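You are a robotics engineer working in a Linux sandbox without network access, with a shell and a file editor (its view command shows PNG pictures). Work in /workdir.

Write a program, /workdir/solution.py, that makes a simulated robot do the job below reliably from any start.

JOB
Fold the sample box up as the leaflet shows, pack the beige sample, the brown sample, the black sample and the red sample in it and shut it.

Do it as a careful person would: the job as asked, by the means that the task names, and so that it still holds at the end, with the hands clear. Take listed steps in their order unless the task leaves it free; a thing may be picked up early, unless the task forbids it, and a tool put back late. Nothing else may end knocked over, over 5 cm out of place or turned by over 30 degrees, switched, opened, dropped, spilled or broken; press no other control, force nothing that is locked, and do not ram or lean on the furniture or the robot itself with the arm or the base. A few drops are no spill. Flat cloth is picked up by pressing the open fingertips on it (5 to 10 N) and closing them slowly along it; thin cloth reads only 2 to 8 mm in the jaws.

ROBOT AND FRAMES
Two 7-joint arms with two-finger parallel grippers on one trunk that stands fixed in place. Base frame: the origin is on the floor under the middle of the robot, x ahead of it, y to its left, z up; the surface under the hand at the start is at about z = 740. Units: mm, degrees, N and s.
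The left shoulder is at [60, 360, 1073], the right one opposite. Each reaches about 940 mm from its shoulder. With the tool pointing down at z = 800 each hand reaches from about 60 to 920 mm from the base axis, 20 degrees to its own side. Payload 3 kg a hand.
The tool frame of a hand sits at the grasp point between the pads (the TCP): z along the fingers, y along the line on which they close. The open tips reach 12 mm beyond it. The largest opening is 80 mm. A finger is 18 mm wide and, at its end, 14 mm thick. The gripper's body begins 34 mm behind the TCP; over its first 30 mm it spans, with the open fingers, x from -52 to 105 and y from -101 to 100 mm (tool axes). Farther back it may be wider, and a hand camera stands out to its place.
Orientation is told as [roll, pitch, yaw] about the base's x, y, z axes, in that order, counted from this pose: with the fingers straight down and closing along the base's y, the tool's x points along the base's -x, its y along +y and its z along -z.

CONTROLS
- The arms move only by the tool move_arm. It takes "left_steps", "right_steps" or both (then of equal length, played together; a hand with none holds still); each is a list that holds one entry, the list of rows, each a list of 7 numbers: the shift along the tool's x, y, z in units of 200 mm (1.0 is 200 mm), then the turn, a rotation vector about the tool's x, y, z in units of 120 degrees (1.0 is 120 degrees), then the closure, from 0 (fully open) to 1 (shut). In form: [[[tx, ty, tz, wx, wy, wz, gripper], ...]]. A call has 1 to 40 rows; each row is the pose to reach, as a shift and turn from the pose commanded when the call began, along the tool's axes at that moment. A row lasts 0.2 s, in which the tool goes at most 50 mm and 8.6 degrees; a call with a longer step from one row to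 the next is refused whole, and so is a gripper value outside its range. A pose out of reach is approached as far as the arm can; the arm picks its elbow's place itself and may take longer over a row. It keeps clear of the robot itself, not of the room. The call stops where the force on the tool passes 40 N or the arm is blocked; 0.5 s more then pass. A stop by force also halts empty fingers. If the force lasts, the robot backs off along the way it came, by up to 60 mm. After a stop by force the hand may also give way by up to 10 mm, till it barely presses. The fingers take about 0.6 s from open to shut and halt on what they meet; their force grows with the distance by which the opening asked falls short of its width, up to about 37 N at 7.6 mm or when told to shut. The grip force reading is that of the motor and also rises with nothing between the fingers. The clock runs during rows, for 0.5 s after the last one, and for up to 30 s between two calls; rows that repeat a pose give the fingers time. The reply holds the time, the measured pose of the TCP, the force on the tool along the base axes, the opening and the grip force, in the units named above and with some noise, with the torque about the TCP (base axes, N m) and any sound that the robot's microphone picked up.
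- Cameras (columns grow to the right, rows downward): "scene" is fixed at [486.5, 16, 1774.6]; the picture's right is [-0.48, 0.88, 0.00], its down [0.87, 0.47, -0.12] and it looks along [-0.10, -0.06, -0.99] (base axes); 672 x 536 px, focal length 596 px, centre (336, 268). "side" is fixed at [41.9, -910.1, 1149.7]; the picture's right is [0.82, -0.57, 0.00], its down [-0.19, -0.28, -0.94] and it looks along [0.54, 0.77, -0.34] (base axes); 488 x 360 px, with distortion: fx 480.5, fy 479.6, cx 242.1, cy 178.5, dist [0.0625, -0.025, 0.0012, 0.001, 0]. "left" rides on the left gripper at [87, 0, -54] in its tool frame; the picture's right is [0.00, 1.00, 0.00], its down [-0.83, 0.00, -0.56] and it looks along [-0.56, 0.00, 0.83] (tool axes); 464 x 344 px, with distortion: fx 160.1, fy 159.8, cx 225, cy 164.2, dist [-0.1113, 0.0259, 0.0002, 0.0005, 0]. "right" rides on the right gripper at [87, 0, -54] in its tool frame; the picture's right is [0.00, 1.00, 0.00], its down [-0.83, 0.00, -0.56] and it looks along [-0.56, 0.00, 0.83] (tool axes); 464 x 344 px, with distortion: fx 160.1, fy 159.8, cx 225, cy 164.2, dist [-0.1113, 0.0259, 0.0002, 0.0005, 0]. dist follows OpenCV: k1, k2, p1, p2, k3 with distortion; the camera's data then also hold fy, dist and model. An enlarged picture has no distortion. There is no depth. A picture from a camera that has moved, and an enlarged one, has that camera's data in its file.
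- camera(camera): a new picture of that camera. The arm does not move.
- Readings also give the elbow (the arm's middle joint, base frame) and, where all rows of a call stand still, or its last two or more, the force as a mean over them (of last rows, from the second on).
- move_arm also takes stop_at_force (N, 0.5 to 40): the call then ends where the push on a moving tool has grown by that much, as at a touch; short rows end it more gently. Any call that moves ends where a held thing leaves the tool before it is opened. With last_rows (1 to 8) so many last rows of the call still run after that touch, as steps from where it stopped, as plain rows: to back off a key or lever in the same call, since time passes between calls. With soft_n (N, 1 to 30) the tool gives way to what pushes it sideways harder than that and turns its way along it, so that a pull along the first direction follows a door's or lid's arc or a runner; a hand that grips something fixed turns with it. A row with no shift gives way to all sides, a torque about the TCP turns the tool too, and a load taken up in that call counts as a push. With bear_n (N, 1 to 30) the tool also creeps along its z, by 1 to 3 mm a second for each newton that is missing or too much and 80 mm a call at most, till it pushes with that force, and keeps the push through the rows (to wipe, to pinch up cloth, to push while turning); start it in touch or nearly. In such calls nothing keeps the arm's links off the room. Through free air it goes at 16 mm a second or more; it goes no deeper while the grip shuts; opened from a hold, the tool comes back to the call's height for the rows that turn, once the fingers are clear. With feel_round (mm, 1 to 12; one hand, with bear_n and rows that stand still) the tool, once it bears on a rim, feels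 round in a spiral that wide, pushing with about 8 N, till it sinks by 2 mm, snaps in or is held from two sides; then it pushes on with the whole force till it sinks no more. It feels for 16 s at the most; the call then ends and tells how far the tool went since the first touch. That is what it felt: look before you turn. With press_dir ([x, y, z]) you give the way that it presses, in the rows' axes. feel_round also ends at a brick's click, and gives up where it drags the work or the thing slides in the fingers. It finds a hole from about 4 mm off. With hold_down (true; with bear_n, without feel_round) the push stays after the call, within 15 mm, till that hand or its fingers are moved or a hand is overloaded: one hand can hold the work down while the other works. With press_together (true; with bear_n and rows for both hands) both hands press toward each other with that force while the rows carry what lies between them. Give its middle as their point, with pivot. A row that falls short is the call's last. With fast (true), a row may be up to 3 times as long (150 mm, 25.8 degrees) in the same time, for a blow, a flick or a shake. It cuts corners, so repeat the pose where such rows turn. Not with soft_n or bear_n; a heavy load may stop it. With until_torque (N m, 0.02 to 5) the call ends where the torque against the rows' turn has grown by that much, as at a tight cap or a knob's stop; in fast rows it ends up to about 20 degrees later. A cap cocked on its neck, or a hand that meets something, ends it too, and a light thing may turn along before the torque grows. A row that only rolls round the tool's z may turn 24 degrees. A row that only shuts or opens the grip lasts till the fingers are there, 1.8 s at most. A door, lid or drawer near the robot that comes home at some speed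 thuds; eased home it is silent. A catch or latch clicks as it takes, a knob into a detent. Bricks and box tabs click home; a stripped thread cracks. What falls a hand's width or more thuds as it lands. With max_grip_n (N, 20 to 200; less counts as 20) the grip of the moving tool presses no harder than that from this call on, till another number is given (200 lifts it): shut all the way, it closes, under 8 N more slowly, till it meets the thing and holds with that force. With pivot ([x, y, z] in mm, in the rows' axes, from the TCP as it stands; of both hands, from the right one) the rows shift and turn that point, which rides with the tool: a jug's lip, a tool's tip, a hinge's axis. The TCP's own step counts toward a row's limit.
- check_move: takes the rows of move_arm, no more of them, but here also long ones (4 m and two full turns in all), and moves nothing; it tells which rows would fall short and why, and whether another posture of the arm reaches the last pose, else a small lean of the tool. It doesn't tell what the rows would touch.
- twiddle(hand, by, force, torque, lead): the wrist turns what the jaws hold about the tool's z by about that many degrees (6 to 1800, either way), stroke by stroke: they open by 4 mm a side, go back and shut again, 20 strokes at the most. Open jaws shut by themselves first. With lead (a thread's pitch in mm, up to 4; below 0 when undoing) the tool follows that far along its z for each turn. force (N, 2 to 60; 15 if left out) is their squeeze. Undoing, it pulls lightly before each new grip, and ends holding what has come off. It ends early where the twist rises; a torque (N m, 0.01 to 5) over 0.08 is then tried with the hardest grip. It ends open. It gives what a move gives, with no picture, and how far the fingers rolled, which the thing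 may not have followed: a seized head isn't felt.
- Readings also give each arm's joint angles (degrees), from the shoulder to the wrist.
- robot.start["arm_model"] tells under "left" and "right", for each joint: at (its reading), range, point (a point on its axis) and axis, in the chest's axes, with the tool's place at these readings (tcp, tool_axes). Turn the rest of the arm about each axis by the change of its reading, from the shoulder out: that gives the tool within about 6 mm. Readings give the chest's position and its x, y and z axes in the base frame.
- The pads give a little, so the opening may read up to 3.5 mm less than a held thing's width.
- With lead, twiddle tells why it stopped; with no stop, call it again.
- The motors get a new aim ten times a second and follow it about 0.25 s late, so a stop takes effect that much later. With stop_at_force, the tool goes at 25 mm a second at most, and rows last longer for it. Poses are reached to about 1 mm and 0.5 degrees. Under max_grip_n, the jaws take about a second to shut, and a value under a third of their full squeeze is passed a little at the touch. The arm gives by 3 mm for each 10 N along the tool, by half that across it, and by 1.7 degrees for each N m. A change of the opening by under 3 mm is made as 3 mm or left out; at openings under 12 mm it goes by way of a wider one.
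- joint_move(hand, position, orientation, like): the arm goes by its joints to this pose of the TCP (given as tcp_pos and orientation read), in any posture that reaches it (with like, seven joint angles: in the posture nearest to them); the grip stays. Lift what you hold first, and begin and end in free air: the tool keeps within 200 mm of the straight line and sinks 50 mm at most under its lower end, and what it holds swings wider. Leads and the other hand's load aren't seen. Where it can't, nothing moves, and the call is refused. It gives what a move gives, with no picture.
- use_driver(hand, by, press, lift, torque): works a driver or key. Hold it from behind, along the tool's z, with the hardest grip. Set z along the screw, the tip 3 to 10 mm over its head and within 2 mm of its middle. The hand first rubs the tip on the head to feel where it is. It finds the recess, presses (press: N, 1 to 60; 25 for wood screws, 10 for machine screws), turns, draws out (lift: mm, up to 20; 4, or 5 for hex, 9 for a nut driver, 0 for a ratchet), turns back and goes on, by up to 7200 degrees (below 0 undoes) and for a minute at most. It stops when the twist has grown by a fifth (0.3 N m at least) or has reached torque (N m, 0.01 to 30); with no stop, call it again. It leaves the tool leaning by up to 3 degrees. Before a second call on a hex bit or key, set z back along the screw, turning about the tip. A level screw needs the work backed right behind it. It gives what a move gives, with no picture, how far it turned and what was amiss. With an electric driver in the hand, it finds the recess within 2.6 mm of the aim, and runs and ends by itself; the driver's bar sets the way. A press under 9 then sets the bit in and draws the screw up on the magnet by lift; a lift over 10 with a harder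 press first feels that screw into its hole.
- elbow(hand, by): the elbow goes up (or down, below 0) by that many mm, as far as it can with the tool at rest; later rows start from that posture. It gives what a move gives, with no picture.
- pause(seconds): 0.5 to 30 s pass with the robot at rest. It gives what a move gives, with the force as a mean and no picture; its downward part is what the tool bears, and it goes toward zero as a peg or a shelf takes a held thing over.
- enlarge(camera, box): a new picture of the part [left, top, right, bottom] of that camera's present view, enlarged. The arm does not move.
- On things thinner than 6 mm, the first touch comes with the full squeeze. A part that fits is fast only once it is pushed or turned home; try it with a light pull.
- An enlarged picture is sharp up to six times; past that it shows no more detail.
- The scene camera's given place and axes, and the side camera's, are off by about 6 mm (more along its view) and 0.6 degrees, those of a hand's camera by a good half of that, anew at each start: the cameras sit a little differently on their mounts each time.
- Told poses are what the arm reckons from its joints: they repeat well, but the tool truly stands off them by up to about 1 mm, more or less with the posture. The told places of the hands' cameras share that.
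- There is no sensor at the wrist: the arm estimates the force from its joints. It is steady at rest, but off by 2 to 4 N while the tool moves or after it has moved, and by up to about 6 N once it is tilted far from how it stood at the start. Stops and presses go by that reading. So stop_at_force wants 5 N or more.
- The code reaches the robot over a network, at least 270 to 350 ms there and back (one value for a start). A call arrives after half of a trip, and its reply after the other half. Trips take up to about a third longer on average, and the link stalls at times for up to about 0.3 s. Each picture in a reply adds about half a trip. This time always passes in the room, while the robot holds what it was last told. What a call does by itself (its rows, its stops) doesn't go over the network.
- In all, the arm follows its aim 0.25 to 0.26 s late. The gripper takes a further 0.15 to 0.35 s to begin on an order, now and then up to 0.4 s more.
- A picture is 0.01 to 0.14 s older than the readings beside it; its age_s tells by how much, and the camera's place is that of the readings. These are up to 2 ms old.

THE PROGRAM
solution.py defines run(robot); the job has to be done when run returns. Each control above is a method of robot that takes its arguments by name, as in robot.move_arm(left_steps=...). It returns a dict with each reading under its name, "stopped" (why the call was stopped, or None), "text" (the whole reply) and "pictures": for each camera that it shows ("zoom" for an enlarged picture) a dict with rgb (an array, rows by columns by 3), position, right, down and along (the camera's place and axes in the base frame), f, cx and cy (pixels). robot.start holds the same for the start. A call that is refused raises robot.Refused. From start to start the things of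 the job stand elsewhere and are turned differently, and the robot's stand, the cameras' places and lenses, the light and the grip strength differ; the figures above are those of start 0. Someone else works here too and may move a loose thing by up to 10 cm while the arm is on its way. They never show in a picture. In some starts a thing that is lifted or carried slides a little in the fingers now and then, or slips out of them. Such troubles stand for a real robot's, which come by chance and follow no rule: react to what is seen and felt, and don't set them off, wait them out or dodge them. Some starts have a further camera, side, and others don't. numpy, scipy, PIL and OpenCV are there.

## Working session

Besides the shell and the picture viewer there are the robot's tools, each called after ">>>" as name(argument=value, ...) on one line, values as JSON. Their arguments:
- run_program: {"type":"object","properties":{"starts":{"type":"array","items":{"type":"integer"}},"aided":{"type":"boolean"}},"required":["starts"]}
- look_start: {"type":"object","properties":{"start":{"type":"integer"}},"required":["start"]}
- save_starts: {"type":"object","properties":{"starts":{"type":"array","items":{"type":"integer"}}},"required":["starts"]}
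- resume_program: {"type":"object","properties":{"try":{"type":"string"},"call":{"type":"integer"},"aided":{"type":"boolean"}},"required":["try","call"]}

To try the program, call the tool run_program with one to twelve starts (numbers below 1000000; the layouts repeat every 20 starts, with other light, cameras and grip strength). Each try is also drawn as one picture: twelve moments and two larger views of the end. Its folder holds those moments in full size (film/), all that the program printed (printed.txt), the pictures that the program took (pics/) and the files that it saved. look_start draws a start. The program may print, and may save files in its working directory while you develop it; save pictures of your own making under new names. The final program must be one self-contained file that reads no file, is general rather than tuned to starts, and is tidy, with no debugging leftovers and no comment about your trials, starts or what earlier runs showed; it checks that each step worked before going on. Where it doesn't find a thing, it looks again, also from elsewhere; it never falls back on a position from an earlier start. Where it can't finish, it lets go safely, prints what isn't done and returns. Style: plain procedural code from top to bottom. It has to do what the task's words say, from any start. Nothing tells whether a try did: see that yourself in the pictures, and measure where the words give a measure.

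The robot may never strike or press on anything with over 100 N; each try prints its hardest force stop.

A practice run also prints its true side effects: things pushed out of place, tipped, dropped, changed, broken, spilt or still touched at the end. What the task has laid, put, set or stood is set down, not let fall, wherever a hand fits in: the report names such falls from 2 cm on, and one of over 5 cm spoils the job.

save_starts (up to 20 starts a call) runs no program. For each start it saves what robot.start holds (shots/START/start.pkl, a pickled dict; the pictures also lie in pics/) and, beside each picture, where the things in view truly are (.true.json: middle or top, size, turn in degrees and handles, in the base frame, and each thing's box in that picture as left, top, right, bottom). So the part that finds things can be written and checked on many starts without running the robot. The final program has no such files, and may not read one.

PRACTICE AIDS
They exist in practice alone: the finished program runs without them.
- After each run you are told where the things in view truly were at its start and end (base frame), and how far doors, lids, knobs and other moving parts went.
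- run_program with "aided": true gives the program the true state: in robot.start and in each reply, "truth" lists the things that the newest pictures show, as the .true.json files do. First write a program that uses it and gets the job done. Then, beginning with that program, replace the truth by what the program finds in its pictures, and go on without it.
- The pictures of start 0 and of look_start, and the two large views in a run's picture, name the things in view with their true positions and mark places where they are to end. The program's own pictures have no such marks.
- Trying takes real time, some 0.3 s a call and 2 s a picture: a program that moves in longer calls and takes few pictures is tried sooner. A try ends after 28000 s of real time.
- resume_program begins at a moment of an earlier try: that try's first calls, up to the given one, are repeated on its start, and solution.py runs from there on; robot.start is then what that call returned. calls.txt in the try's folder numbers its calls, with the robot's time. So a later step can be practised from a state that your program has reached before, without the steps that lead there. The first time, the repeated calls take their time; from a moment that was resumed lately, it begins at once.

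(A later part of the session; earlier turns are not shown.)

>>> run_program(starts=[12], aided=true)

```text
start 12: the program ran to its end; ended at 13 s after 13 calls; force stops 0; side effects: none; picture: runs/002_start12/film.png
truly, at the start (base frame, mm): sample box middle [433.0, -136.0, 741.0], turned -141.0 degrees; sample middle [347.0, 308.0, 749.0], turned 61.0 degrees; sample box inside top [434.0, -137.0, 743.0], turned -141.0 degrees; sample middle [435.0, 181.0, 749.0], turned -97.0 degrees; sample middle [547.0, 171.0, 749.0], turned -8.0 degrees; sample middle [347.0, 150.0, 749.0], turned 15.0 degrees; sample box left back ear middle [584.0, -149.0, 741.0], turned to 0.0 degrees (shut 90.0, open 0.0); sample box left lid wing middle [641.0, -237.0, 741.0], turned to 0.0 degrees (shut 90.0, open 0.0); sample box left side middle [519.0, -67.0, 741.0], turned to 0.0 degrees (shut 90.0, open 0.0); sample box back wall middle [498.0, -218.0, 741.0], turned to -0.0 degrees (shut 90.0, open 0.0); sample box lid middle [560.0, -296.0, 741.0], turned to 0.0 degrees (shut 90.0, open 0.0); leaflet middle [855.0, -78.0, 873.0], turned -76.0 degrees; sample box left front ear middle [452.0, 17.0, 741.0], turned to -0.0 degrees (shut 90.0, open 0.0); sample box lid flap middle [620.0, -371.0, 741.0], turned to 0.0 degrees (shut 90.0, open 0.0); sample box right back ear middle [412.0, -286.0, 741.0], turned to 0.0 degrees (shut 90.0, open 0.0); sample box right lid wing middle [484.0, -361.0, 741.0], turned to 0.0 degrees (shut 90.0, open 0.0)
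truly, at the end (base frame, mm): sample box middle [433.0, -136.0, 741.0], turned -141.0 degrees; sample middle [347.0, 308.0, 749.0], turned 61.0 degrees; sample box inside top [434.0, -137.0, 743.0], turned -141.0 degrees; sample middle [435.0, 181.0, 749.0], turned -97.0 degrees; sample middle [547.0, 171.0, 749.0], turned -8.0 degrees; sample middle [347.0, 150.0, 749.0], turned 15.0 degrees; chair leg middle [436.0, 864.0, 753.0], turned -90.0 degrees; sample box right lid wing middle [484.0, -361.0, 741.0], turned to 0.0 degrees (shut 90.0, open 0.0)
truly, parts that move: sample box left back ear turns from 90 (shut) to 0 (open) degrees: 0 at the start, 0 to 0 on the way, 0 at the end; sample box left lid wing turns from 90 (shut) to 0 (open) degrees: 0 at the start, 0 to 0 on the way, 0 at the end; sample box left side turns from 90 (shut) to 0 (open) degrees: 0 at the start, 0 to 0 on the way, 0 at the end; sample box back wall turns from 90 (shut) to 0 (open) degrees: -0 at the start, -0 to -0 on the way, -0 at the end; sample box lid turns from 90 (shut) to 0 (open) degrees: 0 at the start, 0 to 0 on the way, 0 at the end; sample box left front ear turns from 90 (shut) to 0 (open) degrees: -0 at the start, -0 to -0 on the way, -0 at the end; sample box lid flap turns from 90 (shut) to 0 (open) degrees: 0 at the start, 0 to 0 on the way, 0 at the end; sample box right back ear turns from 90 (shut) to 0 (open) degrees: 0 at the start, 0 to 0 on the way, 0 at the end
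-0.3662, -0.4888, -0.7918]), 'along': array([ 0.4747,  0.6337, -0.6108]), 'f': 1409.5, 'cx': 28.8, 'cy': 417.3, 'age_s': 0.078, 'rgb': (536, 672, 3)}
z0 {'position': array([  71. , -718.3, 1444.8]), 'right': array([ 0.8003, -0.5996,  0.    ]), 'down': array([-0.3662, -0.4888, -0.7918]), 'along': array([ 0.4747,  0.6337, -0.6108]), 'f': 3946.7, 'cx': -60.6, 'cy': 1114.9, 'age_s': 0.088, 'rgb': (536, 672, 3)}
z1 {'position': array([  71. , -718.3, 1444.8]), 'right': array([ 0.8003, -0.5996,  0.    ]), 'down': array([-0.3662, -0.4888, -0.7918]), 'along': array([ 0.4747,  0.6337, -0.6108]), 'f': 3946.7, 'cx': -543.0, 'cy': 1061.3, 'age_s': 0.081, 'rgb': (536, 672, 3)}
z2 {'position': array([  71. , -718.3, 1444.8]), 'right': array([ 0.8003, -0.5996,  0.    ]), 'down': array([-0.3662, -0.4888, -0.7918]), 'along': array([ 0.4747,  0.6337, -0.6108]), 'f': 3587.9, 'cx': -965.2, 'cy': 867.3, 'age_s': 0.077, 'rgb': (536, 672, 3)}
z3 {'position': array([  71. , -718.3, 1444.8]), 'right': array([ 0.8003, -0.5996,  0.    ]), 'down': array([-0.3662, -0.4888, -0.7918]), 'along': array([ 0.4747,  0.6337, -0.6108]), 'f': 3946.7, 'cx': -7.0, 'cy': 739.7, 'age_s': 0.094, 'rgb': (536, 672, 3)}
z4 {'position': array([  71. , -718.3, 1444.8]), 'right': array([ 0.8003, -0.5996,  0.    ]), 'down': array([-0.3662, -0.4888, -0.7918]), 'along': array([ 0.4747,  0.6337, -0.6108]), 'f': 3946.7, 'cx': -543.0, 'cy': 686.1, 'age_s': 0.097, 'rgb': (536, 672, 3)}
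z5 {'position': array([  71. , -718.3, 1444.8]), 'right': array([ 0.8003, -0.5996,  0.    ]), 'down': array([-0.3662, -0.4888, -0.7918]), 'along': array([ 0.4747,  0.6337, -0.6108]), 'f': 3806.2, 'cx': -1002.8, 'cy': 567.8, 'age_s': 0.076, 'rgb': (536, 672, 3)}
z6 {'position': array([  71. , -718.3, 1444.8]), 'right': array([ 0.8003, -0.5996,  0.    ]), 'down': array([-0.3662, -0.4888, -0.7918]), 'along': array([ 0.4747,  0.6337, -0.6108]), 'f': 3092.6, 'cx': -16.8, 'cy': 406.6, 'age_s': 0.096, 'rgb': (536, 672, 3)}
z7 {'position': array([  71. , -718.3, 1444.8]), 'right': array([ 0.8003, -0.5996,  0.    ]), 'down': array([-0.3662, -0.4888, -0.7918]), 'along': array([ 0.4747,  0.6337, -0.6108]), 'f': 3092.6, 'cx': -562.8, 'cy': 301.6, 'age_s': 0.086, 'rgb': (536, 672, 3)}
blank {'position': array([  71. , -718.3, 1444.8]), 'right': array([ 0.8003, -0.5996,  0.    ]), 'down': array([-0.3662, -0.4888, -0.7918]), 'along': array([ 0.4747,  0.6337, -0.6108]), 'f': 1124.6, 'cx': 329.9, 'cy': 126.7, 'age_s': 0.083, 'rgb': (536, 672, 3)}
```

```bash
cd /workdir; ls -R runs/002_start12 | head -60; cat runs/002_start12/calls.txt; head -c 6000 runs/002_start12/printed.txt; ls
```

```text
runs/002_start12:
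all.png
blank.png
calls.txt
film
film.png
pics
printed.txt
scene.png
solution.py
z0.png
z1.png
z2.png
z3.png
z4.png
z5.png
z6.png
z7.png

runs/002_start12/film:
00_0s.png
01_0s.png
02_5s.png
03_5s.png
04_5s.png
05_5s.png
06_10s.png
07_10s.png
08_10s.png
09_10s.png
10_13s.png
11_13s.png

runs/002_start12/pics:
000_left.json
000_left.png
000_right.json
000_right.png
000_scene.json
000_scene.png
000_side.json
000_side.png
003_scene.json
003_scene.png
004_zoom.json
004_zoom.png
005_zoom.json
005_zoom.png
006_zoom.json
006_zoom.png
007_zoom.json
007_zoom.png
008_zoom.json
008_zoom.png
009_zoom.json
009_zoom.png
010_zoom.json
010_zoom.png
012_zoom.json
012_zoom.png
1 2.2 s joint_move
2 4.3 s joint_move
3 4.7 s camera
4 5.5 s enlarge
5 6.2 s enlarge
6 7.0 s enlarge
7 7.8 s enlarge
8 8.6 s enlarge
9 9.3 s enlarge
10 10.1 s enlarge
11 10.8 s enlarge
12 11.6 s enlarge
13 12.3 s enlarge
[{'name': 'sample box', 'centre': [433.0, -136.0, 741.0], 'size': [173.0, 163.0, 3.0], 'yaw': -141.0, 'tilt': 0, 'foot_top_z': [740.0, 743.0]}, {'name': 'sample', 'centre': [347.0, 308.0, 749.0], 'size': [66.0, 45.0, 18.0], 'yaw': 61.0, 'tilt': 0, 'foot_top_z': [740.0, 758.0]}, {'name': 'sample box inside', 'top': [434.0, -137.0, 743.0], 'size': [146.0, 126.0], 'yaw': -141.0}, {'name': 'sample', 'centre': [435.0, 181.0, 749.0], 'size': [66.0, 45.0, 18.0], 'yaw': -97.0, 'tilt': 0, 'foot_top_z': [740.0, 758.0]}, {'name': 'sample', 'centre': [547.0, 171.0, 749.0], 'size': [66.0, 45.0, 18.0], 'yaw': -8.0, 'tilt': 0, 'foot_top_z': [740.0, 758.0]}, {'name': 'sample', 'centre': [347.0, 150.0, 749.0], 'size': [66.0, 45.0, 18.0], 'yaw': 15.0, 'tilt': 0, 'foot_top_z': [740.0, 758.0]}, {'name': 'sample box left back ear', 'centre': [584.0, -149.0, 741.0], 'handles': [[589.0, -171.0, 741.0]], 'moves': 'turns',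 'axis': [-0.78, -0.62, 0.0], 'pivot': [568.0, -128.0, 741.0], 'now': 0.0, 'shut_open': [90.0, 0.0]}, {'name': 'sample box left lid wing', 'centre': [641.0, -237.0, 741.0], 'handles': [[657.0, -237.0, 741.0]], 'moves': 'turns', 'axis': [0.62, -0.78, 0.0], 'pivot': [625.0, -245.0, 741.0], 'now': 0.0, 'shut_open': [90.0, 0.0]}, {'name': 'sample box left side', 'centre': [519.0, -67.0, 741.0], 'moves': 'turns', 'axis': [0.62, -0.78, 0.0], 'pivot': [500.0, -82.0, 741.0], 'now': 0.0, 'shut_open': [90.0, 0.0]}, {'name': 'sample box back wall', 'centre': [498.0, -218.0, 741.0], 'moves': 'turns', 'axis': [-0.78, -0.62, 0.0], 'pivot': [483.0, -200.0, 741.0], 'now': -0.0, 'shut_open': [90.0, 0.0]}, {'name': 'sample box lid', 'centre': [560.0, -296.0, 741.0], 'moves': 'turns', 'axis': [-0.78, -0.62, 0.0], 'pivot': [513.0, -236.0, 741.0], 'now': 0.0, 'shut_open': [90.0, 0.0]}, {'name': 'leaflet', 'centre': [855.0, -78.0, 873.0], 'size': [420.0, 193.0, 265.0], 'yaw': -76.0, 'tilt': 0, 'foot_top_z': [740.0, 1005.0]}, {'name': 'sample box left front ear', 'centre': [452.0, 17.0, 741.0], 'handles': [[430.0, 29.0, 741.0]], 'moves': 'turns', 'axis': [0.78, 0.62, 0.0], 'pivot': [470.0, -6.0, 741.0], 'now': -0.0, 'shut_open': [90.0, 0.0]}, {'name': 'sample box lid flap', 'centre': [620.0, -371.0, 741.0], 'handles': [[627.0, -380.0, 741.0]], 'moves': 'turns', 'axis': [-0.78, -0.62, 0.0], 'pivot': [608.0, -356.0, 741.0], 'now': 0.0, 'shut_open': [90.0, 0.0]}, {'name': 'sample box right back ear', 'centre': [412.0, -286.0, 741.0], 'handles': [[427.0, -299.0, 741.0]], 'moves': 'turns', 'axis': [-0.78, -0.62, 0.0], 'pivot': [395.0, -266.0, 741.0], 'now': 0.0, 'shut_open': [90.0, 0.0]}, {'name': 'sample box right lid wing', 'centre': [484.0, -361.0, 741.0], 'handles': [[480.0, -378.0, 741.0]], 'moves':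 'turns', 'axis': [-0.62, 0.78, 0.0], 'pivot': [496.0, -348.0, 741.0], 'now': 0.0, 'shut_open': [90.0, 0.0]}]
clock: 2.2
left_tcp_pos: [536.7, 280.3, 978.9]
left_orientation: [0.0, 0.0, 0.0]
left_ft_force: [0.3, 0.7, 0.7]
left_torque: [-0.08, 0.03, -0.03]
left_gripper_width: 79.9
left_grip_force: 0.0
left_joint angles: [5.4, -3.7, 4.1, 137.8, 0.4, 45.9, 9.2]
left_elbow: [121.1, 348.0, 1393.8]
right_tcp_pos: [399.5, -599.9, 1100.3]
right_orientation: [-0.2, 0.0, 0.1]
right_ft_force: [0.1, -0.1, 0.7]
right_torque: [0.01, 0.0, 0.13]
right_gripper_width: 79.9
right_grip_force: 0.1
right_joint angles: [0.4, -28.9, -31.7, 138.9, -16.2, 67.1, -21.7]
right_elbow: [-31.1, -404.0, 1383.9]
chest position: [0.1, 0.0, 1073.0]
chest axes: [[1.0, -0.0003, 0.0], [0.0003, 1.0, 0.0], [0.0, 0.0, 1.0]]
clock: 4.3
left_tcp_pos: [399.6, 600.6, 1100.5]
left_orientation: [0.1, -0.2, -0.2]
left_ft_force: [1.6, 0.2, 0.4]
left_torque: [-0.05, 0.07, -0.02]
left_gripper_width: 79.9
left_grip_force: 0.0
left_joint angles: [-7.7, -27.0, -24.8, 139.2, -12.1, 65.9, -25.3]
left_elbow: [-21.0, 384.0, 1389.0]
right_tcp_pos: [400.2, -599.6, 1099.8]
right_orientation: [-0.2, 0.1, 0.2]
right_ft_force: [-0.2, 0.2, 0.1]
right_torque: [-0.05, 0.09, 0.04]
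right_gripper_width: 79.9
right_grip_force: 0.0
right_joint angles: [0.4, -28.8, -31.7, 138.9, -16.2, 67.1, -21.7]
right_elbow: [-31.1, -404.0, 1383.9]
chest position: [0.0, 0.0, 1073.0]
chest axes: [[1.0, 0.0003, 0.0], [-0.0003, 1.0, 0.0001], [0.0, -0.0001, 1.0]]
dict_keys(['stopped', 'text', 'taken', 'truth', 'pictures'])
[{'name': 'sample box', 'centre': [433.0, -136.0, 741.0], 'size': [173.0, 163.0, 3.0], 'yaw': -141.0, 'tilt': 0, 'foot_top_z': [740.0, 743.0]}, {'name': 'sample', 'centre': [347.0, 308.0, 749.0], 'size': [66.0, 45.0, 18.0], 'yaw': 61.0, 'tilt': 0, 'foot_top_z': [740.0, 758.0]}, {'name': 'sample box inside', 'top': [434.0, -137.0, 743.0], 'size': [146.0, 126.0], 'yaw': -141.0}, {'name': 'sample', 'centre': [435.0, 181.0, 749.0], 'size': [66.0, 45.0, 18.0], 'yaw': -97.0, 'tilt': 0, 'foot_top_z': [740.0, 758.0]}, {'name': 'sample', 'centre': [547.0, 171.0, 749.0], 'size': [66.0, 45.0, 18.0], 'yaw': -8.0, 'tilt': 0, 'foot_top_z': [740.0, 758.0]}, {'name': 'sample', 'centre': [347.0, 150.0, 749.0], 'size': [66.0, 45.0, 18.0], 'yaw': 15.0, 'tilt': 0, 'foot_top_z': [740.0, 758.0]}, {'name': 'chair leg', 'centre': [436.0, 864.0, 753.0], 'size': [27.0, 27.0, 210.0], 'yaw': -90.0, 'tilt': 90, 'foot_top_z': [740.0, 767.0]}, {'name': 'sample box right lid wing', 'centre': [484.0, -361.0, 741.0], 'handles': [[480.0, -378.0, 741.0]], 'moves': 'turns', 'axis': [-0.62, 0.78, 0.0], 'pivot': [496.0, -348.0, 741.0], 'now': 0.0, 'shut_open': [90.0, 0.0]}]
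all {'position': array([  71. , -718.3, 1444.8]), 'right': array([ 0.8003, -0.5996,  0.    ]), 'down': array([-0.3662, -0.4888, -0.7918]), 'along': array([ 0.4747,  0.6337, -0.6108]), 'f': 1409.5, 'cx': 28.8, 'cy': 417.3, 'age_s': 0.078, 'rgb': (536, 672, 3)}
z0 {'position': array([  71. , -718.3, 1444.8]), 'right': array([ 0.8003, -0.5996,  0.    ]), 'down': array([-0.3662, -0.4888, -0.7918]), 'along': array([ 0.4747,  0.6337, -0.6108]), 'f': 3946.7, 'cx': -60.6, 'cy': 1114.9, 'age_s': 0.088, 'rgb': (536, 672, 3)}
z1 {'position': array([  71. , -718.3, 1444.8]),pics
runs
shots
solution.py
start0
```

View /workdir/runs/002_start12/film.png

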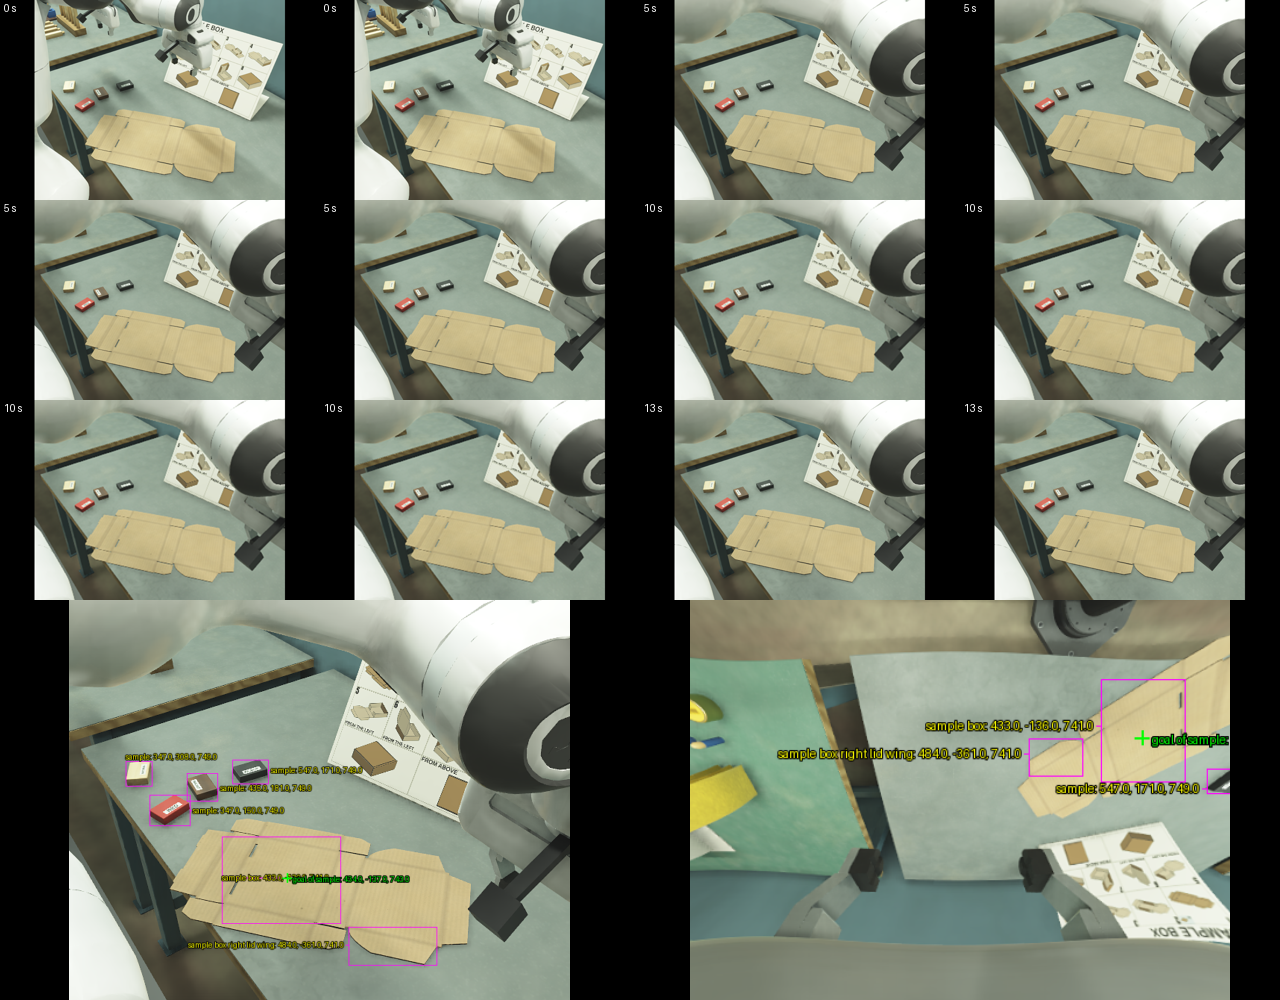

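```bash
cd /workdir; cat > solution.py <<'E'
import numpy as np, pickle
from PIL import Image
from scipy.spatial.transform import Rotation as Rot
def run(robot):
    out={}
    def sv(r,n): 
        Image.fromarray(r['pictures']['zoom']['rgb']).save(n+'.png'); out[n]=r['pictures']['zoom']
    r=robot.joint_move(hand='right',position=[300,-700,1100],orientation=[0,0,0])
    r=robot.camera(camera='scene'); Image.fromarray(r['pictures']['scene']['rgb']).save('scene.png')
    print(r.get('truth'))
    sv(robot.enlarge(camera='scene',box=[110,0,390,210]),'all')
    k=0
    for y in (0,60,120):
        for x in (120,200,280):
            sv(robot.enlarge(camera='scene',box=[x,y,x+112,y+90]),f'z{k}'); k+=1
    sv(robot.enlarge(camera='scene',box=[270,110,560,330]),'blank')
    k=0
    for y in (120,175,230):
        for x in (280,370,450):
            sv(robot.enlarge(camera='scene',box=[x,y,x+112,y+90]),f'b{k}'); k+=1
    pickle.dump(out,open('z.pkl','wb'))
E
```

```text
(no output)
```

>>> run_program(starts=[5], aided=true)

```text
start 5: the program ran to its end; ended at 17 s after 22 calls; force stops 0; side effects: none; picture: runs/003_start5/film.png
truly, at the start (base frame, mm): sample box middle [388.0, -197.0, 741.0], turned 174.0 degrees; sample middle [542.0, 206.0, 749.0], turned 38.0 degrees; sample box inside top [388.0, -199.0, 743.0], turned 174.0 degrees; sample middle [336.0, 262.0, 749.0], turned 175.0 degrees; sample middle [448.0, 137.0, 749.0], turned 74.0 degrees; sample middle [356.0, 118.0, 749.0], turned -160.0 degrees; leaflet middle [706.0, -84.0, 873.0], turned -83.0 degrees; sample box left side middle [498.0, -209.0, 741.0], turned to 0.0 degrees (shut 90.0, open 0.0); sample box left back ear middle [486.0, -313.0, 741.0],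 turned to 0.0 degrees (shut 90.0, open 0.0); sample box left front ear middle [509.0, -102.0, 741.0], turned to -0.0 degrees (shut 90.0, open 0.0); sample box left lid wing middle [465.0, -415.0, 741.0], turned to 0.0 degrees (shut 90.0, open 0.0); sample box back wall middle [377.0, -302.0, 741.0], turned to -0.0 degrees (shut 90.0, open 0.0); sample box front wall middle [400.0, -93.0, 741.0], turned to -0.0 degrees (shut 90.0, open 0.0); sample box wall top middle [403.0, -66.0, 741.0], turned to -0.0 degrees (shut 90.0, open 0.0); sample box inner wall middle [405.0, -40.0, 741.0], turned to 0.0 degrees (shut 90.0, open 0.0); sample box lid middle [366.0, -401.0, 741.0], turned to 0.0 degrees (shut 90.0, open 0.0)
truly, at the end (base frame, mm): sample box middle [388.0, -197.0, 741.0], turned 174.0 degrees; sample middle [542.0, 206.0, 749.0], turned 38.0 degrees; sample box inside top [388.0, -199.0, 743.0], turned 174.0 degrees; sample middle [336.0, 262.0, 749.0], turned 175.0 degrees; sample middle [448.0, 137.0, 749.0], turned 74.0 degrees; sample middle [356.0, 118.0, 749.0], turned -160.0 degrees; sample box lid flap middle [355.0, -496.0, 741.0], turned to 0.0 degrees (shut 90.0, open 0.0)
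truly, parts that move: sample box left side turns from 90 (shut) to 0 (open) degrees: 0 at the start, 0 to 0 on the way, 0 at the end; sample box left back ear turns from 90 (shut) to 0 (open) degrees: 0 at the start, 0 to 0 on the way, 0 at the end; sample box left front ear turns from 90 (shut) to 0 (open) degrees: -0 at the start, -0 to -0 on the way, -0 at the end; sample box left lid wing turns from 90 (shut) to 0 (open) degrees: 0 at the start, 0 to 0 on the way, 0 at the end; sample box back wall turns from 90 (shut) to 0 (open) degrees: -0 at the start, -0 to -0 on the way, -0 at the end; sample box front wall turns from 90 (shut) to 0 (open) degrees: -0 at the start, -0 to -0 on the way, -0 at the end; sample box wall top turns from 90 (shut) to 0 (open) degrees: -0 at the start, -0 to -0 on the way, -0 at the end; sample box inner wall turns from 90 (shut) to 0 (open) degrees: 0 at the start, 0 to 0 on the way, 0 at the end
[{'name': 'sample box', 'centre': [388.0, -197.0, 741.0], 'size': [173.0, 163.0, 3.0], 'yaw': 174.0, 'tilt': 0, 'foot_top_z': [740.0, 743.0]}, {'name': 'sample', 'centre': [542.0, 206.0, 749.0], 'size': [66.0, 45.0, 18.0], 'yaw': 38.0, 'tilt': 0, 'foot_top_z': [740.0, 758.0]}, {'name': 'sample box inside', 'top': [388.0, -199.0, 743.0], 'size': [146.0, 126.0], 'yaw': 174.0}, {'name': 'sample', 'centre': [336.0, 262.0, 749.0], 'size': [66.0, 45.0, 18.0], 'yaw': 175.0, 'tilt': 0, 'foot_top_z': [740.0, 758.0]}, {'name': 'sample', 'centre': [448.0, 137.0, 749.0], 'size': [66.0, 45.0, 18.0], 'yaw': 74.0, 'tilt': 0, 'foot_top_z': [740.0, 758.0]}, {'name': 'sample', 'centre': [356.0, 118.0, 749.0], 'size': [66.0, 45.0, 18.0], 'yaw': -160.0, 'tilt': 0, 'foot_top_z': [740.0, 758.0]}, {'name': 'sample box lid flap', 'centre': [355.0, -496.0, 741.0],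 'handles': [[354.0, -508.0, 741.0]], 'moves': 'turns', 'axis': [-0.99, 0.11, 0.0], 'pivot': [358.0, -477.0, 741.0], 'now': 0.0, 'shut_open': [90.0, 0.0]}]
```

View /workdir/runs/003_start5/all.png

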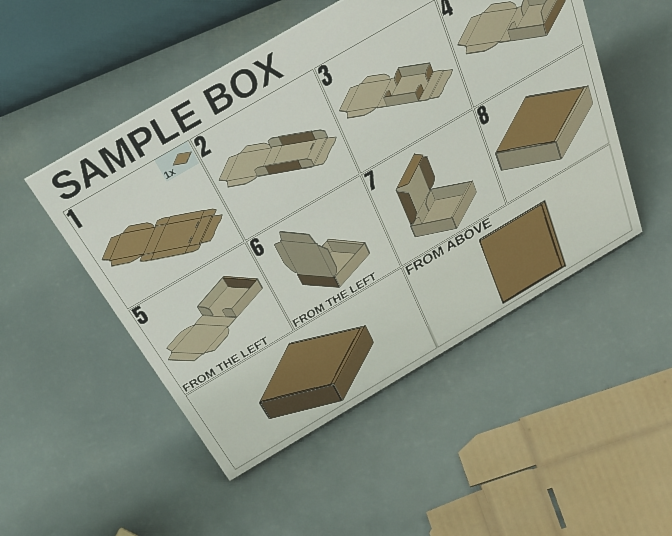

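View /workdir/runs/003_start5/blank.png

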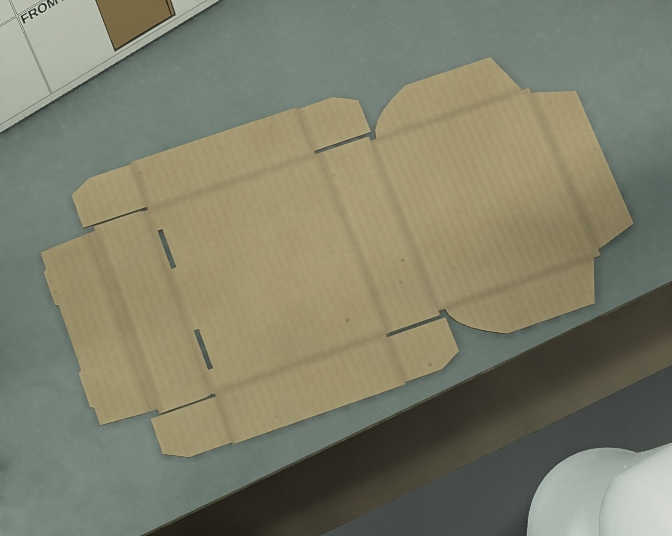

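```bash
cd /workdir; cat > /tmp/rect.py <<'E'
import pickle, numpy as np, cv2
Z=pickle.load(open('runs/003_start5/z.pkl','rb'))
def proj(p,X):
    d=X-p['position']; z=d@p['along']
    return p['cx']+p['f']*(d@p['right'])/z, p['cy']+p['f']*(d@p['down'])/z
def comp(names,X):
    out=np.zeros(X.shape[:2]+(3,),np.uint8)
    for n in names:
        p=Z[n]; u,v=proj(p,X)
        im=cv2.remap(p['rgb'],u.astype('f4'),v.astype('f4'),cv2.INTER_CUBIC)
        m=(u>2)&(v>2)&(u<669)&(v<533); out[m]=im[m]
    return out[...,::-1]
# blank
yaw=np.radians(174); ex=np.array([np.cos(yaw),np.sin(yaw),0]); ey=np.array([-ex[1],ex[0],0])
c=np.array([388,-197,743.])
s=3.5
U,V=np.meshgrid(np.arange(-210,350,1/s),np.arange(-150,150,1/s))
X=c+U[...,None]*ey+V[...,None]*ex
im=comp(['blank']+[f'b{k}' for k in range(9)],X).copy()
for u in range(-200,350,50):
    x=int((u+210)*s); cv2.line(im,(x,0),(x,12),(0,0,255),1); cv2.putText(im,str(u),(x-10,26),0,0.45,(0,0,255))
for v in range(-150,150,50):
    y=int((v+150)*s); cv2.line(im,(0,y),(12,y),(0,0,255),1); cv2.putText(im,str(v),(14,y+4),0,0.45,(0,0,255))
cv2.imwrite('/tmp/blank.png',im)
# leaflet by homography
p=Z['all']
src=np.float32([[25,179],[560,-90],[642,232],[230,480]])
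H=cv2.getPerspectiveTransform(np.float32([[0,0],[1800,0],[1800,1300],[0,1300]]),src)
U,V=np.meshgrid(np.arange(1800),np.arange(1300))
q=np.stack([U,V,np.ones_like(U)],-1)@H.T; u=q[...,0]/q[...,2]; v=q[...,1]/q[...,2]
X=p['position']+p['along']+((u-p['cx'])/p['f'])[...,None]*p['right']+((v-p['cy'])/p['f'])[...,None]*p['down']
cv2.imwrite('/tmp/leaf.png',comp(['all']+[f'z{k}' for k in range(9)],X))
E
python3 /tmp/rect.py
```

```text
(no output)
```

View /tmp/leaf.png

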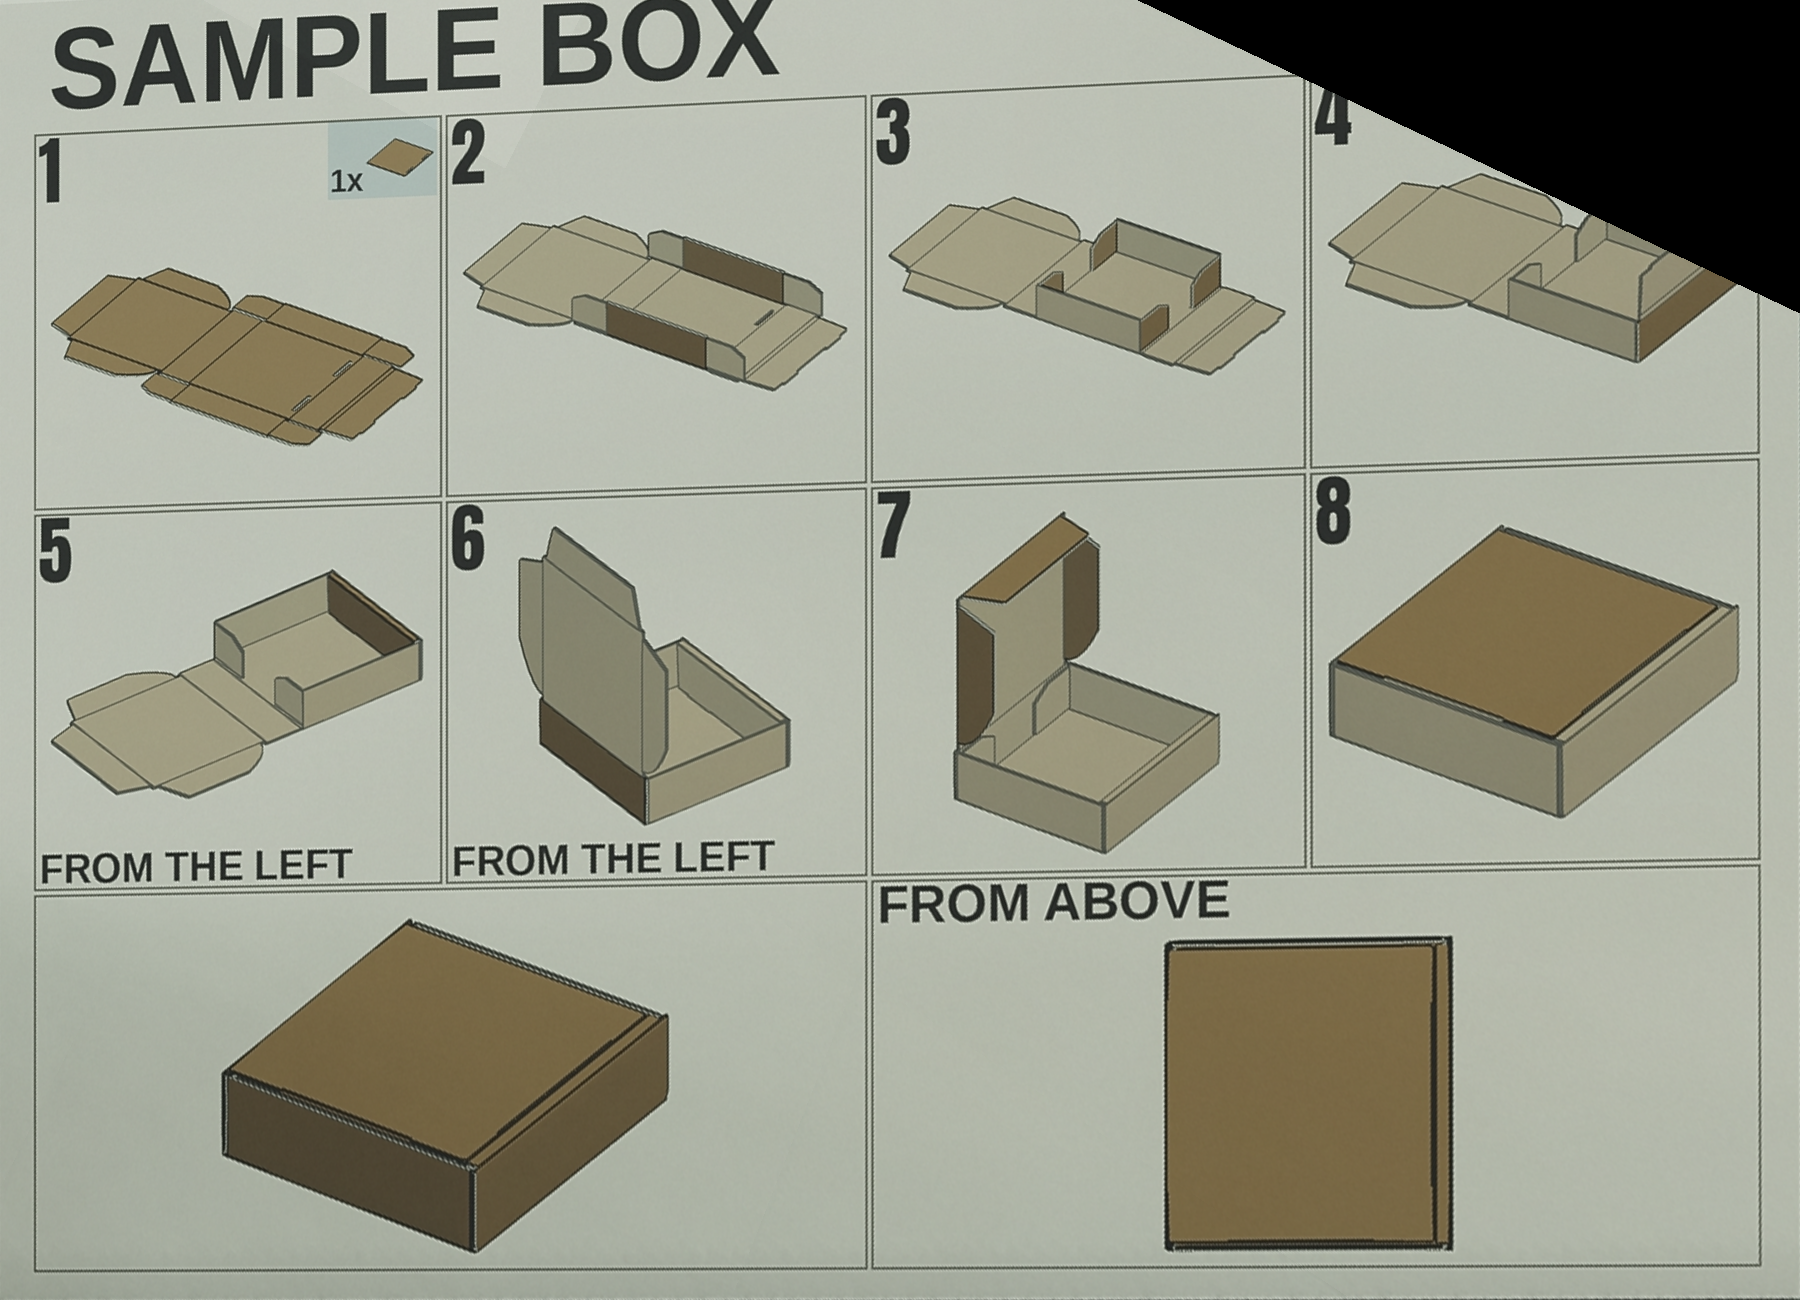

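View /tmp/blank.png

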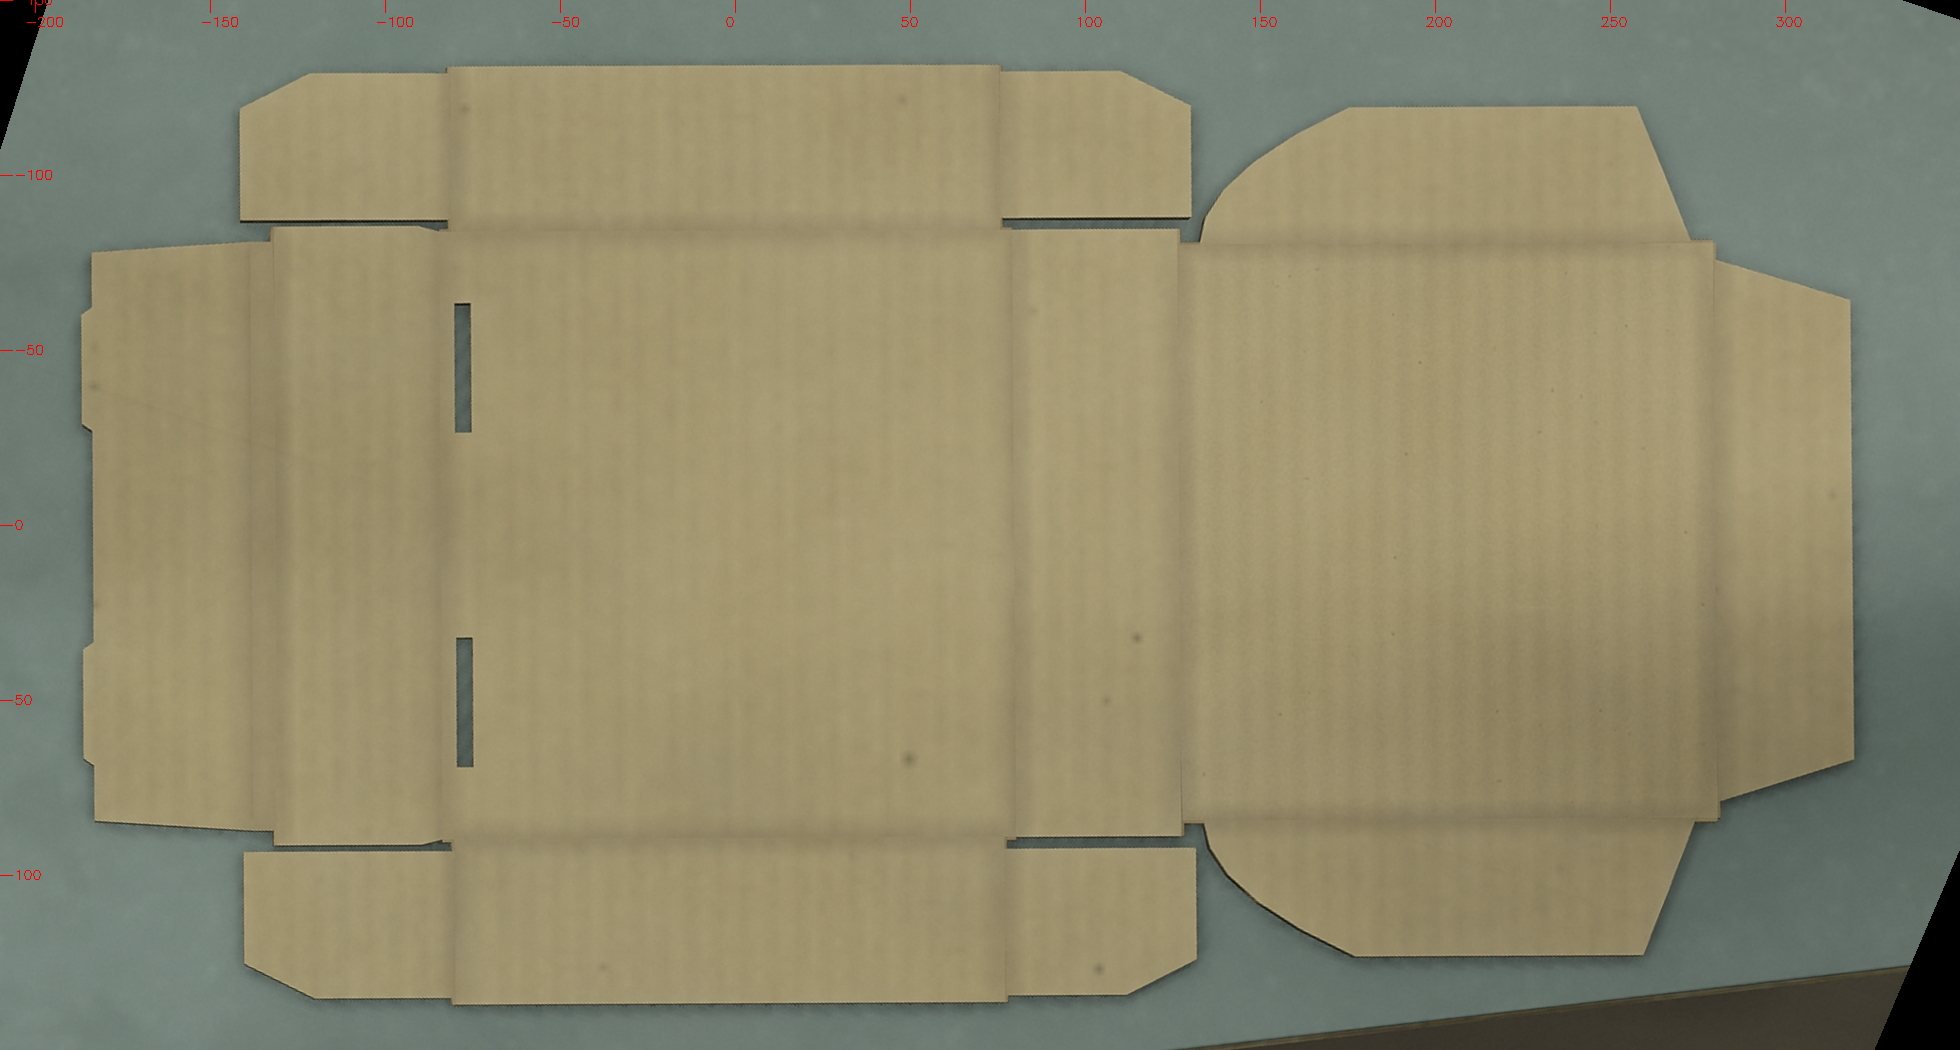

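```bash
cd /workdir; cat > /tmp/geo.py <<'E'
import json, numpy as np, collections
A=collections.defaultdict(list)
for i in range(20):
    t={}
    for c in ['scene','left','right','side']:
        try: J=json.load(open(f'shots/{i}/pics/000_{c}.true.json'))
        except: continue
        for th in J['things']: t[th['name']]=th
    b=t['sample box']; c=np.array(b['centre']); y=np.radians(b['yaw'])
    ex=np.array([np.cos(y),np.sin(y),0]); ey=np.array([-ex[1],ex[0],0])
    R=np.array([ex,ey,[0,0,1]])
    for n,th in t.items():
        if 'pivot' in th:
            A[n].append(np.r_[R@(np.array(th['pivot'])-c),R@(np.array(th['centre'])-c),R@th['axis']])
np.set_printoptions(precision=1,suppress=True)
for n,a in sorted(A.items()): print(n,len(a),np.mean(a,0))
E
python3 /tmp/geo.py
mkdir -p dev; cat > solution.py <<'E'
import numpy as np, pickle
from PIL import Image
def run(robot):
    out={}
    def shot(n,P,half):
        p=robot.start['pictures']['side']
        d=np.array(P)-p['position']; z=d@p['along']
        u=p['cx']+p['f']*(d@p['right'])/z; v=p['cy']+p['f']*(d@p['down'])/z
        h=half*p['f']/z
        r=robot.enlarge(camera='side',box=[int(u-h*1.35),int(v-h),int(u+h*1.35),int(v+h)])
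        Image.fromarray(r['pictures']['zoom']['rgb']).save(n+'.png'); out[n]=(r['pictures']['zoom'],last['right_tcp_pos'],last['right_orientation'],last['right_gripper_width'])
    P=[330,-500,1130]
    for name,yaw in (('a',55),('b',-35)):
        for g in (0,1):
            last=robot.joint_move(hand='right',position=[330,-500,1100],orientation=[0,0,yaw])
            last=robot.move_arm(right_steps=[[[0,0,0,0,0,0,g]]*4])
            print(last['text'], list(last['pictures']) if 'pictures' in last else None)
            shot(f'{name}{g}z',[330,-500,1112],36 if g else 45)
        last=robot.joint_move(hand='right',position=[400,-400,950],orientation=[0,0,yaw])
        shot(f'{name}w',[400,-400,1060],150)
    pickle.dump(out,open('z.pkl','wb'))
E
```

```text
sample box back wall 20 [  0.   81.7   0.    0.1 105.3   0.    1.   -0.    0. ]
sample box front wall 18 [  -0.2  -81.5    0.    -0.2 -105.3    0.    -1.     0.     0. ]
sample box inner wall 9 [  -0.5 -135.3    0.    -0.3 -158.4    0.    -1.     0.     0. ]
sample box left back ear 18 [-110.8   78.4    0.  -109.8  104.7    0.     1.    -0.     0. ]
sample box left front ear 17 [-111.1  -78.     0.  -110.3 -107.1    0.    -1.     0.     0. ]
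sample box left lid wing 13 [-81.8 205.5   0.  -99.9 208.5   0.    0.    1.    0. ]
sample box left side 20 [ -86.7    0.2    0.  -110.4    0.2    0.     0.     1.     0. ]
sample box lid 14 [ -0.2 128.6   0.    0.  205.3   0.    1.   -0.    0. ]
sample box lid flap 4 [  0.4 281.7   0.    0.5 300.6   0.    1.   -0.    0. ]
sample box right back ear 14 [110.7  78.4   0.  109.9 104.7   0.    1.   -0.    0. ]
sample box right front ear 7 [ 110.6  -78.2    0.   110.  -107.4    0.    -1.    -0.     0. ]
sample box right lid wing 5 [ 81.7 205.3   0.   99.8 208.4   0.    0.   -1.    0. ]
sample box right side 15 [ 86.4   0.2   0.  110.2   0.1   0.    0.   -1.    0. ]
sample box wall top 16 [  -0.2 -128.5    0.    -0.4 -132.2    0.    -1.     0.     0. ]
```

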